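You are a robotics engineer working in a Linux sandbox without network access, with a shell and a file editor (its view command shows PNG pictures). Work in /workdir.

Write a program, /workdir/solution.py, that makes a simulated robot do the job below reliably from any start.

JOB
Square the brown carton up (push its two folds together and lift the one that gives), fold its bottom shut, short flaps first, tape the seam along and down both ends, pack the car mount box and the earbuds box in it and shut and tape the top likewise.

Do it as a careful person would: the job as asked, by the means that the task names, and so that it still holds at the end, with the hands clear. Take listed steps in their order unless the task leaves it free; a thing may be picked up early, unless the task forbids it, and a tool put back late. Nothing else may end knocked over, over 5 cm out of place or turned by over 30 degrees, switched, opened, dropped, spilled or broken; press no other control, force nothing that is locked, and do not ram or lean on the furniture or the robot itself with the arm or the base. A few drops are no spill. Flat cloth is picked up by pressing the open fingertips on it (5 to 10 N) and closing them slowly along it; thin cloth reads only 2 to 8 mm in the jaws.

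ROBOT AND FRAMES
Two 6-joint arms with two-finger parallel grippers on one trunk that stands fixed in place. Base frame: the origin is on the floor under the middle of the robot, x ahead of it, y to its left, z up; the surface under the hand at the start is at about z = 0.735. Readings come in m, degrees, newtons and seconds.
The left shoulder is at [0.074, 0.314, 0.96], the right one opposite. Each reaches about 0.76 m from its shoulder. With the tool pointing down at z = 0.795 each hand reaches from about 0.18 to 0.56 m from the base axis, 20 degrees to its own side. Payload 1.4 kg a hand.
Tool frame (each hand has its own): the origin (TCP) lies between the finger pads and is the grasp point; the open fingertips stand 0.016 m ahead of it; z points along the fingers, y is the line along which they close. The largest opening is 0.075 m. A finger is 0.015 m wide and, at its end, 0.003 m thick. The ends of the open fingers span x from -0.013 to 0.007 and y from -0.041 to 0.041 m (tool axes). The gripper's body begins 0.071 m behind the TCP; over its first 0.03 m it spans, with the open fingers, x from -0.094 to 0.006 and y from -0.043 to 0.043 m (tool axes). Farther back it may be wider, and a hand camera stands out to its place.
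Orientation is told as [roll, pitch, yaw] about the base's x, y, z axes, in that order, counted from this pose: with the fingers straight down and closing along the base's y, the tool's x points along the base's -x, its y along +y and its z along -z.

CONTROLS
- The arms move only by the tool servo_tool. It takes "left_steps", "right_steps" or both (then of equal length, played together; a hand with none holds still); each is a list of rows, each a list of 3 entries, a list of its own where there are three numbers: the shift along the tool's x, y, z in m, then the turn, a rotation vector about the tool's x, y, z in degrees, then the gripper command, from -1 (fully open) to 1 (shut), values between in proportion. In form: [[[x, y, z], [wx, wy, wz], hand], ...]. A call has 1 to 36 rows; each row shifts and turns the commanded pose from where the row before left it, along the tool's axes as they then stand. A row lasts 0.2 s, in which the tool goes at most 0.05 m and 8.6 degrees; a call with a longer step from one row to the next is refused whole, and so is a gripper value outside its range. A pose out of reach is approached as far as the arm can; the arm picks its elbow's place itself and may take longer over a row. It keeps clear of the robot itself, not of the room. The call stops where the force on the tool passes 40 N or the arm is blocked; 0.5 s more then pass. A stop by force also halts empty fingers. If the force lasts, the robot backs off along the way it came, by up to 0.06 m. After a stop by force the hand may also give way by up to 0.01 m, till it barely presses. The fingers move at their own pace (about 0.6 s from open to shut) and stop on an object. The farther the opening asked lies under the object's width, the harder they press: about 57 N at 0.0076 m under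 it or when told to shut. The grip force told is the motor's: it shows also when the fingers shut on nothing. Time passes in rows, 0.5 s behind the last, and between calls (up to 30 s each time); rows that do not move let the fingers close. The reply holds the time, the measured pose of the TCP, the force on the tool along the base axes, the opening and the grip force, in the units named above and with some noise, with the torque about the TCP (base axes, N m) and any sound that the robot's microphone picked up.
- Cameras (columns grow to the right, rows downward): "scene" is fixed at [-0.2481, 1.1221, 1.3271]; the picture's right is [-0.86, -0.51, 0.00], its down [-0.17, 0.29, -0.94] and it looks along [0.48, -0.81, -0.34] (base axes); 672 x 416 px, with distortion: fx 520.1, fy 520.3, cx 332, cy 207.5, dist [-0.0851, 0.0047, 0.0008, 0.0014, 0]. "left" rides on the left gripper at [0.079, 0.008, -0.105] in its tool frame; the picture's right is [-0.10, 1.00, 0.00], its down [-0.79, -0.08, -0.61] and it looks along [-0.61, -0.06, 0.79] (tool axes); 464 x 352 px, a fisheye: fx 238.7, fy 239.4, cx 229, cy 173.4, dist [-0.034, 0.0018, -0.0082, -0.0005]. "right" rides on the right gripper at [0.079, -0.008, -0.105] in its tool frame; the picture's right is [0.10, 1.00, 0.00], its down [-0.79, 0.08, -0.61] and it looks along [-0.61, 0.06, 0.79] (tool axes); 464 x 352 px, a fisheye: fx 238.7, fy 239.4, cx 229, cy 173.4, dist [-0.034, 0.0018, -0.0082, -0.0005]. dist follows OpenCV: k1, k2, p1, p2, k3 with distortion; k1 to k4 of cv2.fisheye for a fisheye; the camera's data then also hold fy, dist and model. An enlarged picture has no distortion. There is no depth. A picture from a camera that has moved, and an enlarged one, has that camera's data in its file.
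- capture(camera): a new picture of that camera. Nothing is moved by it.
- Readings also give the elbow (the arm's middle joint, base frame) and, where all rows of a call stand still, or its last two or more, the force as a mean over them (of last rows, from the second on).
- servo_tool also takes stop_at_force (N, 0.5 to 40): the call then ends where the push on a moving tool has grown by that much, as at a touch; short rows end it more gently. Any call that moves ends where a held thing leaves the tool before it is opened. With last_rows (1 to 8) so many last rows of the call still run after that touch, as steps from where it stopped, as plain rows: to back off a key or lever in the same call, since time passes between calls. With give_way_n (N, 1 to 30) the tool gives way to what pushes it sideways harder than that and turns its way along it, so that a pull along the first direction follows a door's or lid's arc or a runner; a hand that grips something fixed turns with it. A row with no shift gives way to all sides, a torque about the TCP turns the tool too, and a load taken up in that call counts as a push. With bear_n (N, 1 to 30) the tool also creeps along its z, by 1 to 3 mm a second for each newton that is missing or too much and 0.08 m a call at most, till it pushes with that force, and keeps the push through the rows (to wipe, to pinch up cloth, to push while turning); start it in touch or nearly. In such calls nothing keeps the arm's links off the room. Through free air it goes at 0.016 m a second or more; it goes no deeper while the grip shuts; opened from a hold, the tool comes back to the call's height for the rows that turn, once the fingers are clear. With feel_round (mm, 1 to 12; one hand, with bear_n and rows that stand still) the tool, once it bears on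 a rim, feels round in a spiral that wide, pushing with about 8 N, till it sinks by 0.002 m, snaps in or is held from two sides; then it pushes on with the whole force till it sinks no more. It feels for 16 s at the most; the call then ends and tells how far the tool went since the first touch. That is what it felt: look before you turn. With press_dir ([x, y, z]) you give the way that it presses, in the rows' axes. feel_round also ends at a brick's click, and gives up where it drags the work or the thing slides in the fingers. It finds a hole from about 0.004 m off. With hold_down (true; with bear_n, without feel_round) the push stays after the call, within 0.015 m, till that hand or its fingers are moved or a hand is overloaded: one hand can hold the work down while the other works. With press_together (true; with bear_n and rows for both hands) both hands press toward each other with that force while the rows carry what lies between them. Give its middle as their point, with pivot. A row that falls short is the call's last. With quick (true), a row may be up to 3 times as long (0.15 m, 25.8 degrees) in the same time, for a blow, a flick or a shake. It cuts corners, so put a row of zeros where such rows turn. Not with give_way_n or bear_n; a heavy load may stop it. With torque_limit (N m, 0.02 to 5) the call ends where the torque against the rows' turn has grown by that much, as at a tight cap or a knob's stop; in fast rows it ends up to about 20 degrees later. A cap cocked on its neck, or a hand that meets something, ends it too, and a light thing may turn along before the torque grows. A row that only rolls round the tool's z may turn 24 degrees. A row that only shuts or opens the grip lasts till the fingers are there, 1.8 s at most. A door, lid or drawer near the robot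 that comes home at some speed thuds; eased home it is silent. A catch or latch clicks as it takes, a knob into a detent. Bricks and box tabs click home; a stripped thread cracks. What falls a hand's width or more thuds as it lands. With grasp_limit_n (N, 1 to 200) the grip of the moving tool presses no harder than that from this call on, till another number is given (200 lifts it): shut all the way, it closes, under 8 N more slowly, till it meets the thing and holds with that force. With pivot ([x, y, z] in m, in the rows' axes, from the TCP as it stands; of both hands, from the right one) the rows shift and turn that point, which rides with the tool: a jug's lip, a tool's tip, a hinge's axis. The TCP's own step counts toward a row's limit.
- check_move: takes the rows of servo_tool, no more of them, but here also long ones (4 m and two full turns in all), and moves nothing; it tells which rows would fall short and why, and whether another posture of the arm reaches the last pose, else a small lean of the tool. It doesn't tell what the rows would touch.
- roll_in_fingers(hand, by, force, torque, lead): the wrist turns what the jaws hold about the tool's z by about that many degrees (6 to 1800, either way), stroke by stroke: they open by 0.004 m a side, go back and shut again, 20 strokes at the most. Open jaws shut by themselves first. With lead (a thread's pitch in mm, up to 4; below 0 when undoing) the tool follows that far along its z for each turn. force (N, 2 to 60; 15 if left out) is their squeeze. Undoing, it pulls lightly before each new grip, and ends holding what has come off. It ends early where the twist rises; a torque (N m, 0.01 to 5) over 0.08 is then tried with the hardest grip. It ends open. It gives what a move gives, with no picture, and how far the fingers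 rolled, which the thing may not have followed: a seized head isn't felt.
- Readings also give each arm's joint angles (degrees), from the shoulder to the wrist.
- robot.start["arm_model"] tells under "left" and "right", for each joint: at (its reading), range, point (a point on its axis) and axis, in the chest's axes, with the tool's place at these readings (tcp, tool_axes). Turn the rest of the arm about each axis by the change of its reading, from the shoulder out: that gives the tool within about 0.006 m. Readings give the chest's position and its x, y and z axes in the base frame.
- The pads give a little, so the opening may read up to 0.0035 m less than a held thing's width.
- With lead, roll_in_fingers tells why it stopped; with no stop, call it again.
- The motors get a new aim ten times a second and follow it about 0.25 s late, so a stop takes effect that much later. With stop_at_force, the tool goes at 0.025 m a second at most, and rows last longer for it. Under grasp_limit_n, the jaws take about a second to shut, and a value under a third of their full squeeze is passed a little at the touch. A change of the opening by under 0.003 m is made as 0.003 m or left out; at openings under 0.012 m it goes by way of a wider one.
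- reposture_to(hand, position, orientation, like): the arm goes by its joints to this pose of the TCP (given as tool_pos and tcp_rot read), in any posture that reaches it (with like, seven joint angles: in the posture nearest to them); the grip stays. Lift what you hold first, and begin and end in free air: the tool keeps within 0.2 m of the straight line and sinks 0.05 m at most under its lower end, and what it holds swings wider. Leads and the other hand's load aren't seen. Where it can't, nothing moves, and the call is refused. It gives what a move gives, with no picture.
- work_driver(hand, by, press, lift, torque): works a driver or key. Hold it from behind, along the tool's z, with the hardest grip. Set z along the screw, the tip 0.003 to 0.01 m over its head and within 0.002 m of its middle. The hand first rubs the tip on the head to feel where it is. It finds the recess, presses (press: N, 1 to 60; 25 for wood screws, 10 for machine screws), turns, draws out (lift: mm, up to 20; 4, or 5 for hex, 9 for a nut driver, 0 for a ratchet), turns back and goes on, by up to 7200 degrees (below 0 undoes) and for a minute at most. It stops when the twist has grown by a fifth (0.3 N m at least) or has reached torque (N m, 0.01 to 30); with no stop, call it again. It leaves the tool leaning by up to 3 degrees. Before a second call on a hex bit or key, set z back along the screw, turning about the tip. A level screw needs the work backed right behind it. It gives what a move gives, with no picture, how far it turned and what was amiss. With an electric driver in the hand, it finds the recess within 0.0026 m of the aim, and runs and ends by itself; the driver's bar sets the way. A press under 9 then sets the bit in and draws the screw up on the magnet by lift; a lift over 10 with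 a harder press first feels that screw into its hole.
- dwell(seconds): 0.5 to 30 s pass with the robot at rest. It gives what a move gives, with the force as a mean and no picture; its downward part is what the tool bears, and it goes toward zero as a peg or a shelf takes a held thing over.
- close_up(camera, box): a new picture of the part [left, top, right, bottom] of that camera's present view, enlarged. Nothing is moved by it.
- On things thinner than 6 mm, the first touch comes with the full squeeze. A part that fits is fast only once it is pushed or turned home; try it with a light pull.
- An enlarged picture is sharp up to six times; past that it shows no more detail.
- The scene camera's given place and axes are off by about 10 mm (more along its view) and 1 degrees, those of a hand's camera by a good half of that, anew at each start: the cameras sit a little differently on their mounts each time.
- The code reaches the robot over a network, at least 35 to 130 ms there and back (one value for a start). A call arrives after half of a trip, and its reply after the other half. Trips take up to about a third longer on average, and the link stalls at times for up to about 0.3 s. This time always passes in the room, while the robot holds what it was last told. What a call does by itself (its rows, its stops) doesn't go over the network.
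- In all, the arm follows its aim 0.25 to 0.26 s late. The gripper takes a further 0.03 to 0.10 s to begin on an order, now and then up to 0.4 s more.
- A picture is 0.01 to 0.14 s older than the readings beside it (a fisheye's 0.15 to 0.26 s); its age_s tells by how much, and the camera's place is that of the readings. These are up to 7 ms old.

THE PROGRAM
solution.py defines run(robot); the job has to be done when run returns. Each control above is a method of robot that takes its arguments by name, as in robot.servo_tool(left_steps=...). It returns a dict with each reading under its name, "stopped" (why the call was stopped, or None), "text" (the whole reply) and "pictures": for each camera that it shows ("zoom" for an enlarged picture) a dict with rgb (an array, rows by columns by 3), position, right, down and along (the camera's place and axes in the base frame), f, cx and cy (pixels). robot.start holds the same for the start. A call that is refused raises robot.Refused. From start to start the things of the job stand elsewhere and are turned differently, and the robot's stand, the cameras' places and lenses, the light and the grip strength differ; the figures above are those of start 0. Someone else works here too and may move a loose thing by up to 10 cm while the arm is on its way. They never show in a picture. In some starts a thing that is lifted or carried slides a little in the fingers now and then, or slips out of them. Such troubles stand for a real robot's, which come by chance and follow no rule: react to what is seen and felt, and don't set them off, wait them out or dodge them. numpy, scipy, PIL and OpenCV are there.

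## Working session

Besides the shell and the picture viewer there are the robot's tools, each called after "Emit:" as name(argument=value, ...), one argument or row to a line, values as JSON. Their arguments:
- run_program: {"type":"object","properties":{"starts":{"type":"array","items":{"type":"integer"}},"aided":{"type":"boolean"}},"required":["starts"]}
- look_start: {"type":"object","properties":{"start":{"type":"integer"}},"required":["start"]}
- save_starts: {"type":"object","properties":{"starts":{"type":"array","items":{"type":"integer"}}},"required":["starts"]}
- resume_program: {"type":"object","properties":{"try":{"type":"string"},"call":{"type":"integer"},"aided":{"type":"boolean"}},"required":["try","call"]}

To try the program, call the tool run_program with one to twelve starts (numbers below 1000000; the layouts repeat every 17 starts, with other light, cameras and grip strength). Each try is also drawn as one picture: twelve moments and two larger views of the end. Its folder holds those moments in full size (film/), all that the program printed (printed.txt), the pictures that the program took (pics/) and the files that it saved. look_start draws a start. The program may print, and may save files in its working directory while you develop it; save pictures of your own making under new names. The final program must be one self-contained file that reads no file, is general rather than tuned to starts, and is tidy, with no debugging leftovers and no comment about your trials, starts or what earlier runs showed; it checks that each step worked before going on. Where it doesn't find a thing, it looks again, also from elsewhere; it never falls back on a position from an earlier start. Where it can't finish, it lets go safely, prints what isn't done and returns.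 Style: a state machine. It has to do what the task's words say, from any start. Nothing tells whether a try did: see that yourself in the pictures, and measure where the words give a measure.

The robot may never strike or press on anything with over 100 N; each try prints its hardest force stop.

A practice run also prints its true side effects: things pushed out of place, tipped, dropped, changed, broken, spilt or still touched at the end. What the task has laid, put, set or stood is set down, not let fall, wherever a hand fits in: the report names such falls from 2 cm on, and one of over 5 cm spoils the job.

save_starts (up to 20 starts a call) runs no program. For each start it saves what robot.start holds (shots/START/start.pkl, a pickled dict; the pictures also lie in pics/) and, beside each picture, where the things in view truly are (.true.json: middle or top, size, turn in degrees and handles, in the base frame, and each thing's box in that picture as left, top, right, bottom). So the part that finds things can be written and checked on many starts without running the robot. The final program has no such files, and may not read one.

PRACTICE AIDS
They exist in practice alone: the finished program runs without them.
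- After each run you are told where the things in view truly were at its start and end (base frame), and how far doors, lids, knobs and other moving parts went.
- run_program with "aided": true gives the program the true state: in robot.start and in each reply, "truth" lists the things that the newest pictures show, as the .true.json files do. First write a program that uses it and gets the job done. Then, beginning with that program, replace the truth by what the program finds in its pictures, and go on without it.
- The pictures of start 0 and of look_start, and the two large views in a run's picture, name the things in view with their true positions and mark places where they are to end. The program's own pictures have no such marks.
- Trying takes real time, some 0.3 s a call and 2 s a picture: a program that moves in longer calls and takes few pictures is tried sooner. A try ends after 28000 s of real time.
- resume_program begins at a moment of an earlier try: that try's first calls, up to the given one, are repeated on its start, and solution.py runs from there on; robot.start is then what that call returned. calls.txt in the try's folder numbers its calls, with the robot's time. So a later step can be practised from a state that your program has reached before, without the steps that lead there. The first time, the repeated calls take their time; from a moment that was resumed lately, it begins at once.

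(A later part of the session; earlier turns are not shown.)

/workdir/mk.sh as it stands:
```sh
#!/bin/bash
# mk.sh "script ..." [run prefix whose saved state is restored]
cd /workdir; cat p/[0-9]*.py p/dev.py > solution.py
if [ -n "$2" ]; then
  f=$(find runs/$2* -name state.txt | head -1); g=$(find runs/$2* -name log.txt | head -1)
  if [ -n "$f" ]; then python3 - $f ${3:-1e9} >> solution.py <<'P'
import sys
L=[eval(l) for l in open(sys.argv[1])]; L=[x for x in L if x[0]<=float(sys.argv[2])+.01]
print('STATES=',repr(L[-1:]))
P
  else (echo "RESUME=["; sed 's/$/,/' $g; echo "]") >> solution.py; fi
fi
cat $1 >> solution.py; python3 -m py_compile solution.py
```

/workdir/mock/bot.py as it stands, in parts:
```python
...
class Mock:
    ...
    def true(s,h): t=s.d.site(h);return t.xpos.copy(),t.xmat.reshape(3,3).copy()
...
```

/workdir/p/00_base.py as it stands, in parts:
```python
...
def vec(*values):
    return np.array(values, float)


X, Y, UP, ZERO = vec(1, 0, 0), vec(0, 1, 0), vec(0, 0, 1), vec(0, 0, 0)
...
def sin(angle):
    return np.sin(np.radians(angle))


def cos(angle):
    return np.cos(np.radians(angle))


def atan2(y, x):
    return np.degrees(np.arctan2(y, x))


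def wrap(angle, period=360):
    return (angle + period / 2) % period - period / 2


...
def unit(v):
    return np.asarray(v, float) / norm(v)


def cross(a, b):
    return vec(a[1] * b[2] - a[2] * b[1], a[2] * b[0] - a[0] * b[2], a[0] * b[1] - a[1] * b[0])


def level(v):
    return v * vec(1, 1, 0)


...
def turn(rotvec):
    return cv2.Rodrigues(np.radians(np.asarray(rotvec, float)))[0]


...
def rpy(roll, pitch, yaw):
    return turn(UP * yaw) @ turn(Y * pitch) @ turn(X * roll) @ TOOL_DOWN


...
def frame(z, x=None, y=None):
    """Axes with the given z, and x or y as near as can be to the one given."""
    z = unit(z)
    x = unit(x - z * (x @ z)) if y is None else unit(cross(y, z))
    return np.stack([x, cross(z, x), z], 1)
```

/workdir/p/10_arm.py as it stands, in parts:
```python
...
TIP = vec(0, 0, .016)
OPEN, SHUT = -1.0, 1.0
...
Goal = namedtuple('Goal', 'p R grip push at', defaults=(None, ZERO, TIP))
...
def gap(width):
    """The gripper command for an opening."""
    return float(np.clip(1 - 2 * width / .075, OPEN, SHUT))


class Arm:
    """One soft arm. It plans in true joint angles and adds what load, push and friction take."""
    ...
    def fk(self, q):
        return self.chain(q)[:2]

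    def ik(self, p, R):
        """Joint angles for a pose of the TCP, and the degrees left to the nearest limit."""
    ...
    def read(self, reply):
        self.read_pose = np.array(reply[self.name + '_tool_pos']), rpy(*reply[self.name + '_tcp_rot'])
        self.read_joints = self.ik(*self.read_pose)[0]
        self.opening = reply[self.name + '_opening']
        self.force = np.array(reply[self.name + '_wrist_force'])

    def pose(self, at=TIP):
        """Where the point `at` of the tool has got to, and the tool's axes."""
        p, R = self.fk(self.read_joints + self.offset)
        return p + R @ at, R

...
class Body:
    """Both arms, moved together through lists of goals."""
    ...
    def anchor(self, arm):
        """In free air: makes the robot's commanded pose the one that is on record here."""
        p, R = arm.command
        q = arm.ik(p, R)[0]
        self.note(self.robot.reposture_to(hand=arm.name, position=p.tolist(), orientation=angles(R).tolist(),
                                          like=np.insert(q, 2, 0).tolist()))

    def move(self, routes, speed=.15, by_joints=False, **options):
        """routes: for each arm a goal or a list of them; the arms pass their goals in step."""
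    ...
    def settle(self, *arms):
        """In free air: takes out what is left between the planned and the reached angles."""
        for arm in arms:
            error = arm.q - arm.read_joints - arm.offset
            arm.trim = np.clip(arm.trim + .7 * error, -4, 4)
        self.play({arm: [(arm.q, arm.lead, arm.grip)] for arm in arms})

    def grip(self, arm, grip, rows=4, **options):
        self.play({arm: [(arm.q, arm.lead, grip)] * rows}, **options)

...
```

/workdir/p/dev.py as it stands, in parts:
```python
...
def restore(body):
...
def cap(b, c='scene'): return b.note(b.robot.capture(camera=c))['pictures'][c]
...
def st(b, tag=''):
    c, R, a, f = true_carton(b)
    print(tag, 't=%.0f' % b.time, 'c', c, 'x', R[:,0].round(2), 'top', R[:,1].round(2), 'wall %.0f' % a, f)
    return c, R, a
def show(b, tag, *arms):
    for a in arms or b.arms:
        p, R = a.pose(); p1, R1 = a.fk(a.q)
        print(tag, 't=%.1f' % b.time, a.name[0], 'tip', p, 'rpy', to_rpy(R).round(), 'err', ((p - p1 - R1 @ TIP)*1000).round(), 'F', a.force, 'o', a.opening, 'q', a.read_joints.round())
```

View /workdir/start0/pics/000_scene.png

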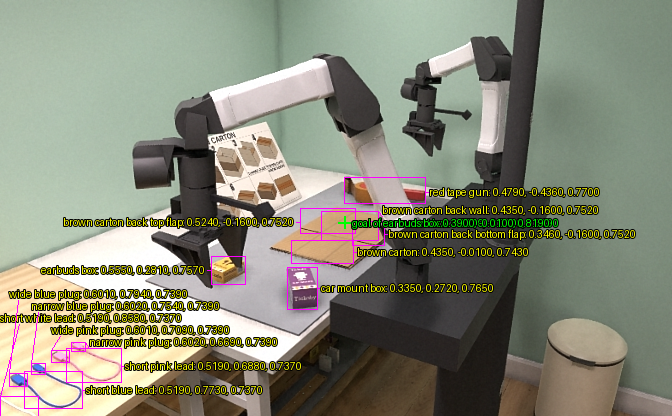

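```bash
cd /workdir
python3 - <<'E'
import json,glob
for s in range(17):
    T={}
    for f in glob.glob(f'shots/{s}/pics/*.true.json'):
        for t in json.load(open(f))['things']: T[t['name']]=t
    g=lambda n:(T[n]['centre'][:2],T[n]['yaw']) if n in T else None
    print(s,g('brown carton'),'car',g('car mount box'),'ear',g('earbuds box'),'gun',T['red tape gun']['handles'][0][:2] if 'red tape gun' in T else None,g('red tape gun'))
E
cat > src/s6.py <<'E'
exec(open('p/00_base.py').read()); exec(open('p/10_arm.py').read())
np.set_printoptions(precision=3,suppress=True,linewidth=200)
st0={f'{n}_{k}':v for n in('left','right') for k,v in dict(tool_pos=[.3,.3*(1 if n=='left' else -1),.95],tcp_rot=[0,0,0],opening=.075,wrist_force=[0,0,0]).items()}
L,Rt=Arm('left',st0),Arm('right',st0)
BODY=np.array([(x,y,z) for x in(-.094,.006) for y in(-.043,.043) for z in(-.071,-.1)]+[(-.044+.031*np.cos(a),.031*np.sin(a),z) for a in np.arange(8)*np.pi/4 for z in(-.1,-.2)]+[(.087+x,y,-.116+z) for x in(-.016,.016) for y in(-.022,.022) for z in(-.016,.016)]+[(-.088,y,-.06) for y in (-.068,.068)])
def margin(arm,tip,R):
    p=tip-R@TIP; q,m=arm.ik(p,R); B=p+BODY@R.T
    return q,m,np.hypot(np.maximum(B[:,0]-.15,0),np.maximum(B[:,2]-.87,0)).min()*1000,(B[:,2].min()-.741)*1000
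if __name__=='__main__':
  res=[]
  for be,cam,p0,x0,x1,cy in itertools.product((45,50,55,60),(1,-1),(-90,-80,-70,-60,-50),(.44,.48,.52),(.36,.40,.44),(-.04,)):
    mm=99;worst=None
    for zs in ((.867,.90,.82),(.82,.86,.795)):
      for k,z in enumerate(zs):
        for arm in (L,Rt):
            n=-Y*arm.side; d=turn(Y*(p0+45*k))@-UP
            R=frame(n*sin(be)+d*cos(be),x=n*cam)
            q,*m=margin(arm,vec(x0+(x1-x0)*k/2,cy,z)-n*.114,R)
            if min(m[0],m[1]/2,m[2]/2)<mm: mm=min(m[0],m[1]/2,m[2]/2); worst=(q.round(),np.round(m))
    res.append((round(mm,1),be,cam,p0,x0,x1,worst))
  res.sort(key=lambda r:-r[0])
  for r in res[:14]: print(r)
  for r in [r for r in res if r[4]==.44 and r[5]==.44][:5]: print(r)
E
python3 src/s6.py
```

```text
0 ([0.435, -0.01], -90.0) car ([0.335, 0.272], -138.0) ear ([0.555, 0.281], 176.0) gun [0.39, -0.47] ([0.479, -0.436], 10.0)
1 ([0.494, -0.053], -80.0) car ([0.368, 0.131], 159.0) ear ([0.564, 0.208], -107.0) gun None None
2 ([0.44, -0.005], -91.0) car ([0.344, 0.224], 51.0) ear ([0.566, 0.289], 146.0) gun None None
3 ([0.328, -0.148], -90.0) car ([0.257, 0.044], -131.0) ear ([0.46, 0.151], 121.0) gun None None
4 ([0.335, -0.168], -101.0) car ([0.334, 0.076], -123.0) ear ([0.406, 0.219], 39.0) gun [0.303, -0.565] ([0.391, -0.531], 11.0)
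5 ([0.491, -0.187], -61.0) car ([0.366, 0.139], -159.0) ear ([0.404, 0.02], 107.0) gun [0.435, -0.598] ([0.525, -0.566], 9.0)
6 ([0.494, -0.051], -91.0) car ([0.302, 0.129], 174.0) ear ([0.431, 0.185], 5.0) gun None None
7 ([0.486, -0.017], -90.0) car ([0.583, 0.193], 132.0) ear ([0.436, 0.303], 115.0) gun [0.444, -0.476] ([0.533, -0.442], 10.0)
8 ([0.475, 0.018], -83.0) car ([0.473, 0.197], -72.0) ear ([0.594, 0.204], 74.0) gun [0.442, -0.511] ([0.531, -0.477], 11.0)
9 ([0.363, -0.016], -76.0) car ([0.369, 0.296], 50.0) ear ([0.487, 0.193], -43.0) gun None None
10 ([0.321, -0.188], -11.0) car ([0.289, 0.134], -74.0) ear ([0.412, 0.028], -9.0) gun None None
11 ([0.402, 0.007], -86.0) car ([0.302, 0.176], -105.0) ear ([0.517, 0.202], -61.0) gun None None
12 ([0.327, -0.257], -14.0) car ([0.261, 0.039], 18.0) ear ([0.416, -0.012], -47.0) gun None None
13 ([0.487, -0.161], -89.0) car ([0.374, 0.132], -52.0) ear ([0.58, 0.041], -157.0) gun None None
14 ([0.368, -0.108], -85.0) car ([0.334, 0.151], -102.0) ear ([0.473, 0.083], 105.0) gun None None
15 ([0.418, -0.184], -80.0) car ([0.355, 0.022], 37.0) ear ([0.466, 0.079], 21.0) gun None None
16 ([0.378, -0.056], -30.0) car ([0.293, 0.186], 4.0) ear ([0.478, 0.186], -22.0) gun [0.331, -0.563] ([0.42, -0.529], 10.0)
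(np.float64(19.7), 45, -1, -60, 0.48, 0.36, (array([  7.,  42.,  93.,  68.,  42., -81.]), array([ 20., 196.,  76.])))
(np.float64(19.7), 45, -1, -60, 0.52, 0.36, (array([  7.,  42.,  93.,  68.,  42., -81.]), array([ 20., 196.,  76.])))
(np.float64(19.6), 50, -1, -60, 0.48, 0.36, (array([ 17.,  44.,  97.,  48.,  34., -63.]), array([ 32., 189.,  39.])))
(np.float64(19.6), 50, -1, -60, 0.52, 0.36, (array([ 17.,  44.,  97.,  48.,  34., -63.]), array([ 32., 189.,  39.])))
(np.float64(14.1), 45, -1, -60, 0.44, 0.36, (array([ 11.,  32., 157., -74.,  55., -83.]), array([ 14., 111.,  65.])))
(np.float64(13.8), 55, -1, -60, 0.48, 0.36, (array([ 15.,  43., 101.,  43.,  30., -63.]), array([ 28., 182.,  28.])))
(np.float64(13.8), 55, -1, -60, 0.48, 0.4, (array([ 14.,  50.,  87.,  52.,  30., -65.]), array([ 28., 222.,  28.])))
(np.float64(13.8), 55, -1, -60, 0.52, 0.36, (array([ 15.,  43., 101.,  43.,  30., -63.]), array([ 28., 182.,  28.])))
(np.float64(13.8), 55, -1, -60, 0.52, 0.4, (array([ 14.,  50.,  87.,  52.,  30., -65.]), array([ 28., 222.,  28.])))
(np.float64(13.4), 50, -1, -60, 0.48, 0.4, (array([  5.,  50.,  80.,  75.,  38., -83.]), array([ 13., 229.,  64.])))
(np.float64(13.4), 50, -1, -60, 0.52, 0.4, (array([  5.,  50.,  80.,  75.,  38., -83.]), array([ 13., 229.,  64.])))
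(np.float64(12.2), 50, -1, -60, 0.44, 0.36, (array([ 25.,  36., 151., -76.,  62., -76.]), array([ 12., 118.,  58.])))
(np.float64(12.2), 50, -1, -60, 0.44, 0.4, (array([ 25.,  36., 151., -76.,  62., -76.]), array([ 12., 118.,  58.])))
(np.float64(12.1), 45, -1, -60, 0.44, 0.4, (array([  7.,  50.,  78.,  76.,  42., -82.]), array([ 12., 236.,  76.])))
(np.float64(6.5), 60, -1, -60, 0.44, 0.44, (array([  1.,  59.,  67.,  81.,  29., -88.]), array([  7., 255.,  41.])))
(np.float64(6.3), 45, 1, -60, 0.44, 0.44, (array([  9.,  61.,  76.,  64.,  41., 102.]), array([ 16., 227.,  13.])))
(np.float64(5.5), 55, -1, -60, 0.44, 0.44, (array([  3.,  59.,  65.,  83.,  34., -86.]), array([  5., 262.,  53.])))
(np.float64(4.0), 50, -1, -60, 0.44, 0.44, (array([  4.,  60.,  62.,  84.,  38., -84.]), array([  4., 269.,  64.])))
(np.float64(2.5), 50, 1, -70, 0.44, 0.44, (array([ 11.,  52., 140., -85.,  50.,  95.]), array([  3., 119.,   9.])))
```

```bash
cd /workdir; cat > src/s7.py <<'E'
__name__='x'; exec(open('src/s6.py').read())
res=[]
for cam,p0,x0 in itertools.product((1,-1),(-100,-90,-80,-70,-60,-50,-40),(.38,.40,.42,.44,.46,.48)):
  for dirn in (1,-1):
    best=[]
    for k in range(3):
      b=[]
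      for be in (35,40,45,50,55,60,65):
        mm=99
        for zs in ((.867,.90,.82),(.82,.86,.795)):
          z=zs[::dirn][k]
          for arm in (L,Rt):
            n=-Y*arm.side; d=turn(Y*(p0+45*k))@-UP
            R=frame(n*sin(be)+d*cos(be),x=n*cam)
            q,*m=margin(arm,vec(x0,-.03,z)-n*.114,R)
            mm=min(mm,m[0],m[1]/2,m[2]/1.5)
        b.append((round(float(mm),1),be))
      best.append(max(b))
    res.append((min(best)[0],cam,p0,x0,dirn,best))
res.sort(key=lambda r:-r[0])
for r in res[:20]: print(r)
E
python3 src/s7.py
```

```text
(12.9, 1, -60, 0.42, 1, [(12.9, 35), (17.1, 60), (13.4, 40)])
(11.8, -1, -60, 0.42, 1, [(11.8, 35), (45.3, 35), (12.3, 55)])
(9.1, 1, -60, 0.44, 1, [(17.2, 35), (17.7, 60), (9.1, 40)])
(8.9, -1, -60, 0.44, 1, [(15.8, 35), (44.4, 35), (8.9, 60)])
(8.5, 1, -70, 0.48, 1, [(8.5, 40), (19.2, 60), (15.2, 45)])
(8.3, 1, -60, 0.4, 1, [(8.3, 35), (16.5, 60), (15.4, 35)])
(8.3, -1, -50, 0.38, 1, [(13.1, 60), (44.9, 40), (8.3, 60)])
(7.7, 1, -50, 0.38, 1, [(16.8, 40), (15.4, 60), (7.7, 40)])
(7.3, -1, -60, 0.4, 1, [(7.3, 35), (46.4, 35), (16.5, 55)])
(6.3, 1, -60, 0.46, 1, [(17.3, 35), (18.2, 60), (6.3, 45)])
(6.3, 1, -50, 0.38, -1, [(6.3, 35), (15.4, 60), (7.9, 55)])
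(5.8, 1, -70, 0.46, 1, [(5.8, 50), (18.8, 60), (17.2, 40)])
(4.5, 1, -50, 0.4, 1, [(17.6, 40), (16.1, 60), (4.5, 40)])
(4.5, 1, -50, 0.4, -1, [(6.3, 35), (16.1, 60), (4.5, 55)])
(3.9, 1, -60, 0.38, 1, [(3.9, 55), (15.8, 60), (15.4, 35)])
(3.9, -1, -50, 0.4, 1, [(17.7, 60), (43.9, 40), (3.9, 65)])
(3.6, 1, -70, 0.44, 1, [(3.6, 55), (18.3, 60), (16.7, 40)])
(3.4, -1, -70, 0.48, 1, [(3.4, 65), (42.6, 35), (13.9, 55)])
(3.4, -1, -60, 0.46, 1, [(19.6, 35), (43.6, 35), (3.4, 60)])
(3.3, 1, -80, 0.48, 1, [(3.3, 60), (20.1, 60), (17.7, 45)])
```

```bash
cd /workdir; tail -3 runs/043_start0/calls.txt; cat > src/e27.py <<'E'
def lean(u,sg,be,pit=0):
    return turn(u*-pit)@frame(-sg*u*sin(be)-UP*cos(be),x=sg*u)
def across(R):
    """the carton's horizontal axis that is nearest to y, half sizes along it and across it"""
    u=unit(level(R[:,0])); h=(.114,.0785)
    if abs(u[1])<abs(u[0]): u=cross(UP,u); h=h[::-1]
    return u*np.sign(u[1]),h
def spin(b):
    L,Rt=b.arms
    for k in range(2):
        c,R,a=st(b,'before'); u,(hl,hd)=across(R); n=cross(u,UP); top=c[2]+.053
        piv=lambda dz,F:Goal(level(c)+UP*(top+dz),lean(Y,1,30,15),SHUT,-UP*F)
        RR=lean(Y,-1,15,28)
        peg=lambda th,out=0,dz=0:Goal(level(c)+turn(UP*th)@(-n*(hd+.004+out)-u*(hl-.025))+UP*(top-.025+dz),RR,SHUT)
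        b.move({L:piv(.04,0),Rt:peg(0,.03,.07)},by_joints=True)
        b.move({L:piv(0,6),Rt:peg(0,.03)},.08); show(b,'ready')
        todo=wrap(180-atan2(u[1],u[0])-90,180)%180 if 0 else 180-atan2(u[1],u[0])
        b.move({Rt:[peg(t) for t in np.linspace(0,todo,10)]},.06); show(b,'turned'); st(b,'turned')
        b.move({L:piv(.04,0),Rt:peg(todo,.03)},.08); b.move({Rt:peg(todo,.03,.07)})
def flip(b,x1,z1):
    c,R,a=st(b,'before'); u=unit(level(R[:,0])); u*=np.sign(u[1])
    def G(arm,c,u,th,out,F,be):
        n=-u*arm.side; d=turn(u*(th-60))@-UP
        return Goal(c-n*(.114+out),frame(n*sin(be)+d*cos(be),x=-n),gap(.06),n*F)
    b.move({a:G(a,c+UP*.12,u,0,.05,0,45) for a in b.arms},by_joints=True)
    b.move({a:G(a,c,u,0,.03,0,45) for a in b.arms}); b.settle(*b.arms)
    b.move({a:[G(a,c,u,0,.003,0,45),G(a,c,u,0,.003,9,45)] for a in b.arms},.03); show(b,'clamp'); st(b,'clamp')
    e=vec(x1,-.05,z1); peak=.91 if z1>.8 else .865
    W=[(level(c+(e-c)*s)+UP*z,unit(u+(Y-u)*min(1,2*s+.2)),th,45+10*s) for s,z,th in ((0,c[2]+.025,0),(.25,peak,22),(.5,peak,45),(.75,(peak+z1+.03)/2,68),(1,z1+.025,90))]
    for w in W:
        b.move({a:G(a,w[0],w[1],w[2],.003,9,w[3]) for a in b.arms},.06); st(b,'at %d'%w[2]); print('  aim',w[0])
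    b.move({a:G(a,e-UP*.004,Y,90,.003,9,55) for a in b.arms},.03); st(b,'down'); show(b,'down')
    b.move({a:[G(a,e,Y,90,.003,0,55),G(a,e,Y,90,.04,0,55)] for a in b.arms},.05); st(b,'free')
    b.move({a:G(a,e+UP*.12,Y,45,.05,0,45) for a in b.arms})
def run(robot):
    b=Body(robot); restore(b); L,Rt=b.arms
    p,R=Rt.pose(ZERO)
    b.move({Rt:Goal(p+UP*.08,R,at=ZERO),L:Goal(vec(.4,.35,1.0),rpy(0,-30,0),SHUT)},by_joints=True)
    P=lambda dz:Goal(vec(.385,-.505,.77+dz),rpy(0,0,62-180),at=ZERO)
    b.move({Rt:Goal(vec(.40,-.45,1.12),rpy(0,-70,-90+60)@np.eye(3),at=ZERO)._replace(R=Rt.fk(vec(-25,20,90,10,90,40))[1],p=Rt.fk(vec(-25,20,90,10,90,40))[0])},by_joints=True)
    b.move({Rt:P(.13)},by_joints=True); show(b,'over',Rt); b.move({Rt:P(.03)}); b.move({Rt:P(-.002)},.03); Rt.weight=0
    b.grip(Rt,OPEN); b.move({Rt:P(.12)}); cap(b,'right'); print(b.fresh.get('red tape gun'))
    spin(b)
    c,R,a=st(b,'spun')
    flip(b,.41,.82); flip(b,.40,.795)
E
./mk.sh src/e27.py 043; python3 - <<'E'
__name__='x'; exec(open('/workdir/src/s6.py').read())
print(Rt.ik(vec(.385,-.505,.9),rpy(0,0,-118)), Rt.fk(vec(-25,20,90,10,90,40)))
E
tail -5 runs/043_start0/printed.txt; python3 -c "
import pickle,base64
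L=[eval(l) for l in open('/workdir/runs/043_start0/state.txt')]
for n,d in L[-1][1].items(): print(n,pickle.loads(base64.b64decode(d))['q'])"
```

```text
222 356.1 s servo_tool
223 356.3 s capture
224 356.4 s close_up
(array([-38.703,  27.866,  88.045,  64.09 ,  90.   ,  79.297]), np.float64(23.910458071498795)) (array([ 0.572, -0.508,  1.031]), array([[-0.075,  0.615,  0.785],
       [ 0.744,  0.558, -0.366],
       [-0.663,  0.557, -0.5  ]]))
in 351.1 aim [220. -15.] 66 F -1 0 got [220. -11.  -0.] rot err [-0. -1. -0.] true [226. -11. -21.] I [ 4. -3.  2.] F [ 5.7 -7.7  2.1] carton [-25.   0.  -3.]
in 352.4 aim [214. -30.] 66 F -1 0 got [214. -32.  -1.] rot err [-0. -1. -1.] true [220. -32. -23.] I [ 4. -2.  3.] F [ 1.1 -1.   0.1] carton [-32.  -0.  -4.]
in 353.4 aim [208. -45.] 66 F -1 0 got [205. -45.   0.] rot err [ 0. -1. -1.] true [210. -44. -20.] I [ 6. -2.  3.] F [-0.2 -2.8 -1.2] carton [-41.  -0.  -4.]
HEARD 356.1 snap
off 356.1 aim [270. -30.] 60 F 0 0 got [275. -34.   1.] rot err [ 0. -1.  0.] true [278. -33. -15.] I [ 2. -0.  3.] F [-6.8 -4.1 -2.3] carton [-41.  -0.  -4.]
left [ -0.10377243  59.39173109  13.76078511 100.80590267  44.44735446
 -71.71599131]
right [ 68.63504969  47.38967174  80.33123074 -37.72090248 153.04903883
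 -60.        ]
```

```bash
cd /workdir; python3 - <<'E'
s=open('src/e27.py').read()
s=s.replace("b.move({Rt:Goal(p+UP*.08,R,at=ZERO),L:Goal(vec(.4,.35,1.0),rpy(0,-30,0),SHUT)},by_joints=True)","b.move({L:Goal(vec(.4,.48,1.0),rpy(0,-30,0),SHUT)},by_joints=True); b.anchor(L); b.move({Rt:Goal(p+UP*.08,R,at=ZERO)})\n    b.move({Rt:Goal(vec(.46,-.3,1.18),frame(X,x=-UP*.9-Y*.4),at=ZERO)},by_joints=True)")
s=s.replace("    b.move({Rt:Goal(vec(.40,-.45,1.12),rpy(0,-70,-90+60)@np.eye(3),at=ZERO)._replace(R=Rt.fk(vec(-25,20,90,10,90,40))[1],p=Rt.fk(vec(-25,20,90,10,90,40))[0])},by_joints=True)\n","    b.move({Rt:Goal(*Rt.fk(vec(-35,5,100,20,90,60)),at=ZERO)},by_joints=True)\n")
open('src/e27.py','w').write(s)
E
./mk.sh src/e27.py 043
```

```text
(no output)
```

Emit:
resume_program(
  try="043_start0",
  call=224,
  aided=true,
)

```text
start 0: the program ran to its end; ended at 466 s after 46 calls; force stops 0; side effects: none; picture: runs/044_start0/film.png
truly, at the start (base frame, m): brown carton middle [0.435, -0.01, 0.743], turned -90.0 degrees; car mount box middle [0.335, 0.272, 0.765], turned -138.0 degrees; brown carton inside top [0.39, -0.01, 0.819], turned -90.0 degrees; earbuds box middle [0.555, 0.281, 0.757], turned 176.0 degrees; red tape gun middle [0.479, -0.436, 0.77], turned 10.0 degrees; brown carton right bottom flap middle [0.35, -0.196, 0.745], turned to -0.0 degrees (shut 90.0, open 0.0); brown carton back bottom flap middle [0.346, -0.16, 0.752], turned to 0.0 degrees (shut 90.0, open 0.0); short pink lead middle [0.519, 0.688, 0.737]; brown carton back wall middle [0.435, -0.16, 0.752], turned to 178.0 degrees (shut 90.0, open 0.0); short blue lead middle [0.519, 0.773, 0.737]; narrow pink plug middle [0.602, 0.669, 0.739], turned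 -90.0 degrees; brown carton back top flap middle [0.524, -0.16, 0.752], turned to 0.0 degrees (shut 90.0, open 0.0); wide pink plug middle [0.601, 0.709, 0.739], turned -90.0 degrees; short white lead middle [0.519, 0.858, 0.737]; narrow blue plug middle [0.602, 0.754, 0.739], turned -90.0 degrees; wide blue plug middle [0.601, 0.794, 0.739], turned -90.0 degrees
truly, at the end (base frame, m): brown carton middle [0.42, -0.059, 0.867], turned -77.0 degrees; car mount box middle [0.335, 0.273, 0.765], turned -138.0 degrees; brown carton inside top [0.495, -0.042, 0.912], turned -77.0 degrees; earbuds box middle [0.555, 0.281, 0.757], turned 176.0 degrees; brown carton left wall middle [0.471, 0.064, 0.867], turned to 87.4 degrees (shut 90.0, open 0.0); brown carton left bottom flap middle [0.478, 0.027, 0.91], turned to 96.8 degrees (shut 90.0, open 0.0); brown carton right wall middle [0.52, -0.154, 0.867], turned to 87.4 degrees (shut 90.0, open 0.0); brown carton right bottom flap middle [0.514, -0.117, 0.91], turned to 95.5 degrees (shut 90.0, open 0.0); brown carton left top flap middle [0.471, 0.063, 0.782], turned to 1.4 degrees (shut 90.0, open 0.0); brown carton front bottom flap middle [0.457, -0.05, 0.918], turned to 90.3 degrees (shut 90.0, open 0.0); brown carton right top flap middle [0.52, -0.153, 0.782], turned to 1.2 degrees (shut 90.0, open 0.0); brown carton back bottom flap middle [0.534, -0.04, 0.918], turned to 90.0 degrees (shut 90.0, open 0.0); brown carton front top flap middle [0.42, -0.059, 0.779], turned to -0.1 degrees (shut 90.0, open 0.0); brown carton back wall middle [0.571, -0.031, 0.867], turned to 92.6 degrees (shut 90.0, open 0.0); packing board middle [0.485, -0.085, 0.738], turned -90.0 degrees; red tape gun middle [0.399, -0.461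, 0.77], turned 60.0 degrees
truly, parts that move: brown carton right bottom flap turns from 90 (shut) to 0 (open) degrees: -0 at the start, -0 to 95.5 on the way, 95.5 at the end; brown carton back bottom flap turns from 90 (shut) to 0 (open) degrees: 0 at the start, 0 to 90.4 on the way, 90 at the end; brown carton back wall turns from 90 (shut) to 0 (open) degrees: 178 at the start, 92.5 to 178 on the way, 92.6 at the end; brown carton back top flap turns from 90 (shut) to 0 (open) degrees: 0 at the start, -2.8 to 18.7 on the way, 6.2 at the end; brown carton left wall turns from 90 (shut) to 0 (open) degrees: 87.5 at the start, 87.4 to 87.5 on the way, 87.4 at the end; brown carton left top flap turns from 90 (shut) to 0 (open) degrees: 0.3 at the start, 0.3 to 3.1 on the way, 1.4 at the end; brown carton front top flap turns from 90 (shut) to 0 (open) degrees: 0.2 at the start, -7.8 to 11.7 on the way, -0.1 at the end; brown carton left bottom flap turns from 90 (shut) to 0 (open) degrees: 97.6 at the start, 96.8 to 97.6 on the way, 96.8 at the end
0.104  0.867] x [ 0.86 -0.5   0.  ] top [ 0. -0. -1.] wall 88 {'kb': 90, 'kt': 6, 'fb': 90, 'ft': -1, 'lb': 97, 'rt': 1}
at 0 t=446 c [ 0.536 -0.09   0.869] x [ 0.82 -0.57 -0.02] top [-0.02  0.02 -1.  ] wall 88 {'kb': 90, 'kt': 7, 'fb': 90, 'ft': -8, 'lb': 97, 'rt': 1}
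  aim [ 0.524 -0.112  0.892]
TEXT 447.1 ['right hand out of reach, approached as far as the arm can: row 2 (row 2: joint 4, 6 at its end (1 is at the shoulder); short by 0.002 m and 5.0 degrees)']
at 22 t=447 c [ 0.535 -0.096  0.868] x [ 0.77 -0.63 -0.  ] top [-0.  0. -1.] wall 88 {'kb': 90, 'kt': 4, 'fb': 90, 'ft': 3, 'lb': 97, 'rt': 1}
  aim [ 0.493 -0.096  0.865]
TEXT 449.8 ['right hand out of reach, approached as far as the arm can: row 10 (row 10: joint 6 at its end (1 is at the shoulder); short by 0.003 m and 8.0 degrees)']
at 45 t=450 c [ 0.505 -0.097  0.878] x [ 0.69 -0.73  0.  ] top [ 0.12  0.11 -0.99] wall 88 {'kb': 90, 'kt': 5, 'fb': 90, 'ft': 3, 'lb': 97, 'rt': 1}
  aim [ 0.462 -0.081  0.865]
!! reach right [ 0.459 -0.182  0.862] [-33. -40. 135.] [   0.   29.  100.   51.   40. -123.] -4.8
!! reach right [ 0.537 -0.181  0.91 ] [ -43.   45. -153.] [ -7.  41.  90.  43.  31. 132.] -13.6
!! reach right [ 0.454 -0.182  0.859] [-26. -45. 126.] [   0.   30.   98.   53.   40. -116.] 2.0
STOPPED 453.1 stopped in row 12 (left hand): the arm was blocked (hand on something outside); the commanded pose is now the measured one
TEXT 453.1 ['right hand out of reach, approached as far as the arm can: row 11 (row 11: joint 6 at its end (1 is at the shoulder); short by 0.002 m and 5.0 degrees)']
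at 68 t=453 c [ 0.519 -0.08   0.867] x [ 0.55 -0.83  0.  ] top [ 0. -0. -1.] wall 87 {'kb': 90, 'kt': 6, 'fb': 90, 'ft': 1, 'lb': 97, 'rt': 1}
  aim [ 0.431 -0.065  0.845]
at 90 t=460 c [ 0.496 -0.047  0.873] x [ 0.2  -0.98  0.05] top [ 0.01 -0.05 -1.  ] wall 87 {'kb': 90, 'kt': 6, 'fb': 90, 'ft': -1, 'lb': 97, 'rt': 1}
  aim [ 0.4  -0.05  0.82]
down t=462 c [ 0.497 -0.045  0.867] x [ 0.22 -0.97  0.  ] top [ 0. -0. -1.] wall 87 {'kb': 90, 'kt': 6, 'fb': 90, 'lb': 97, 'lt': 2, 'rt': 1}
down t=461.8 l tip [0.396 0.051 0.796] rpy [-51. -47. -51.] err [ -4. -16.   5.] F [-5.2  7.3  1. ] o 0.0598 q [ 16.  53.  85.  51.  26. -64.]
down t=461.8 r tip [ 0.388 -0.155  0.802] rpy [ 56. -41.  44.] err [-12.  12.  11.] F [ 1.  -8.7  6.1] o 0.0595 q [  2.  56.  81.  76.  31. -83.]
free t=464 c [ 0.496 -0.045  0.867] x [ 0.22 -0.98  0.  ] top [-0. -0. -1.] wall 87 {'kb': 90, 'kt': 6, 'fb': 90, 'lb': 97, 'lt': 1, 'rt': 1}
```

```bash
cd /workdir; head -40 runs/044_start0/printed.txt | cut -c1-260
```

```text
over t=371.6 r tip [ 0.385 -0.501  0.887] rpy [  -0.    1. -118.] err [0. 4. 3.] F [-5.2  3.1 -4.2] o 0.0218 q [-39.  28.  88.  65.  89.  79.]
{'name': 'red tape gun', 'centre': [0.395, -0.446, 0.77], 'size': [0.307, 0.125, 0.058], 'yaw': 63.0, 'tilt': 0, 'foot_top_z': [0.741, 0.799], 'handles': [[0.368, -0.537, 0.77]]}
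before t=378 c [ 0.445 -0.19   0.867] x [ 0.14 -0.99  0.  ] top [-0. -0. -1.] wall 88 {'kb': 90, 'kt': 1, 'fb': 90, 'lb': 98}
!! reach left [ 0.445 -0.19   0.96 ] [ 17. -29. -98.] [ 52.  64.  14.  69.  83. -40.] -36.8
!! reach left [ 0.428 -0.168  0.947] [ 17. -29. -98.] [ 52.  64.  14.  69.  83. -40.] -12.0
!! reach left [ 0.437 -0.179  0.934] [ 17. -29. -98.] [ 52.  66.  14.  67.  83. -40.] -17.6
!! reach left [ 0.441 -0.185  0.927] [ 17. -29. -98.] [ 52.  67.  14.  66.  83. -40.] -20.7
ready t=386.1 l tip [ 0.446 -0.122  0.925] rpy [ 18. -19. -94.] err [ 9. 57. 10.] F [-0.3  8.4 24.9] o 0.0 q [ 51.  61.  24.  69.  90. -41.]
ready t=386.1 r tip [ 0.347 -0.294  0.897] rpy [-29. -13.  98.] err [0. 1. 2.] F [-0.2 -0.1  2.5] o 0.0 q [  0. -21. 143.  30.  75. -90.]
turned t=391.0 l tip [ 0.477 -0.132  0.923] rpy [ 24. -21. -95.] err [40. 48.  8.] F [ 1.2  7.9 19.9] o 0.0 q [ 50.  64.  21.  64.  93. -41.]
turned t=391.0 r tip [ 0.512 -0.322  0.884] rpy [-23.  -6.  90.] err [-23. -49. -11.] F [-7.2 -8.2 -1.6] o 0.0 q [  1.  21. 102.  34.  84. -87.]
turned t=391 c [ 0.523 -0.206  0.867] x [ 0.64 -0.76  0.02] top [-0.01 -0.03 -1.  ] wall 88 {'kb': 90, 'kt': 19, 'fb': 90, 'ft': -2, 'lb': 98, 'lt': 3, 'rt': 1}
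before t=394 c [ 0.52  -0.18   0.867] x [ 0.92 -0.39  0.  ] top [ 0.    0.01 -1.  ] wall 88 {'kb': 90, 'kt': 6, 'fb': 90, 'ft': 11, 'lb': 98, 'lt': 1, 'rt': 1}
!! reach left [ 0.52 -0.18  0.96] [ 17. -29. -98.] [ 46.  66.  14.  68.  79. -45.] -69.4
TEXT 394.7 ['right hand out of reach, approached as far as the arm can: row 2 (row 2: the arm would meet the other arm; short by 0.014 m and 0.0 degrees)']
!! reach left [ 0.476 -0.134  0.932] [ 17. -29. -98.] [ 46.  66.  14.  68.  79. -45.] -12.0
!! reach left [ 0.487 -0.146  0.929] [ 17. -29. -98.] [ 46.  67.  14.  67.  79. -45.] -22.5
!! reach left [ 0.509 -0.169  0.923] [ 17. -29. -98.] [ 46.  69.  14.  66.  79. -45.] -44.7
!! reach left [ 0.52 -0.18  0.92] [ 17. -29. -98.] [ 46.  70.  14.  65.  79. -45.] -56.4
TEXT 395.5 ['left hand out of reach, approached as far as the arm can: row 1 (row 1: the arm would meet the other arm; short by 0.005 m and 1.0 degrees)', 'right hand out of reach, approached as far as the arm can: row 1 (row 1: the arm would meet the other ar
ready t=395.5 l tip [ 0.442 -0.137  0.928] rpy [ 16. -24. -96.] err [0. 0. 0.] F [-0.8  3.6  8.3] o 0.0 q [ 50.  60.  25.  67.  85. -42.]
ready t=395.5 r tip [ 0.505 -0.264  0.972] rpy [-29. -13.  98.] err [-0.  0. -0.] F [ 2.4 -0.1  0.8] o 0.0 q [  5.  11.  96.  44.  77. -86.]
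TEXT 396.3 ['right hand out of reach, approached as far as the arm can: row 1 (row 1: the arm would meet the other arm; short by 0.01 m and 1.0 degrees)']
turned t=396.3 l tip [ 0.442 -0.137  0.928] rpy [ 16. -24. -96.] err [0. 0. 0.] F [-1.3  4.2  8. ] o 0.0 q [ 50.  60.  25.  67.  85. -42.]
turned t=396.3 r tip [ 0.505 -0.264  0.972] rpy [-29. -13.  98.] err [-0.  0. -0.] F [ 2.  -0.6  0.5] o 0.0 q [  5.  11.  96.  44.  77. -86.]
turned t=396 c [ 0.52  -0.18   0.867] x [ 0.92 -0.39  0.  ] top [ 0.  0. -1.] wall 88 {'kb': 90, 'kt': 6, 'fb': 90, 'ft': 11, 'lb': 98, 'lt': 1, 'rt': 1}
!! reach left [ 0.442 -0.137  0.928] [ 16. -24. -96.] [ 50.  60.  25.  67.  85. -42.] -1.2
!! reach left [ 0.481 -0.159  0.944] [ 17. -26. -97.] [ 48.  66.  14.  70.  82. -44.] -38.5
!! reach left [ 0.501 -0.169  0.952] [ 17. -28. -98.] [ 47.  66.  14.  69.  81. -44.] -53.6
TEXT 397.2 ['left hand out of reach, approached as far as the arm can: row 1 (row 1: the arm would meet the other arm; short by 0.05 m and 8.0 degrees)']
spun t=398 c [ 0.52  -0.18   0.867] x [ 0.92 -0.39  0.  ] top [ 0.    0.01 -1.  ] wall 88 {'kb': 90, 'kt': 5, 'fb': 90, 'ft': 11, 'lb': 98, 'lt': 1, 'rt': 1}
before t=398 c [ 0.52  -0.18   0.867] x [ 0.92 -0.39  0.  ] top [ 0.    0.01 -1.  ] wall 88 {'kb': 90, 'kt': 5, 'fb': 90, 'ft': 11, 'lb': 98, 'lt': 1, 'rt': 1}
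!! reach left [ 0.369 -0.117  0.987] [ 68. -21. -64.] [ 72.  71.  14.  96. 159.  22.] -33.6
!! reach right [ 0.671 -0.244  0.987] [ -68.  -21. -162.] [-10.  78.  14. 145.  41. 138.] -194.9
STOPPED 401.1 stopped in row 11 (left hand): the arm was blocked (hand on something outside); the commanded pose is now the measured one
TEXT 401.1 ['the left forearm leant on something, up to 4 N']
!! reach left [ 0.414 -0.106  0.935] [ 21. -11. -86.] [ 56.  62.  20.  79. 103. -30.] -6.2
!! reach left [ 0.388 -0.124  0.867] [ 68. -21. -64.] [ 70.  83.  14.  79. 159.  18.] -17.9
!! reach right [ 0.6   -0.237  0.899] [-57. -41. 165.] [ -10.   80.   14.  122.   30. -173.] -57.0
!! reach right [ 0.653 -0.236  0.867] [ -68.  -21. -162.] [ -9.  88.  14. 135.  40. 139.] -158.9
```

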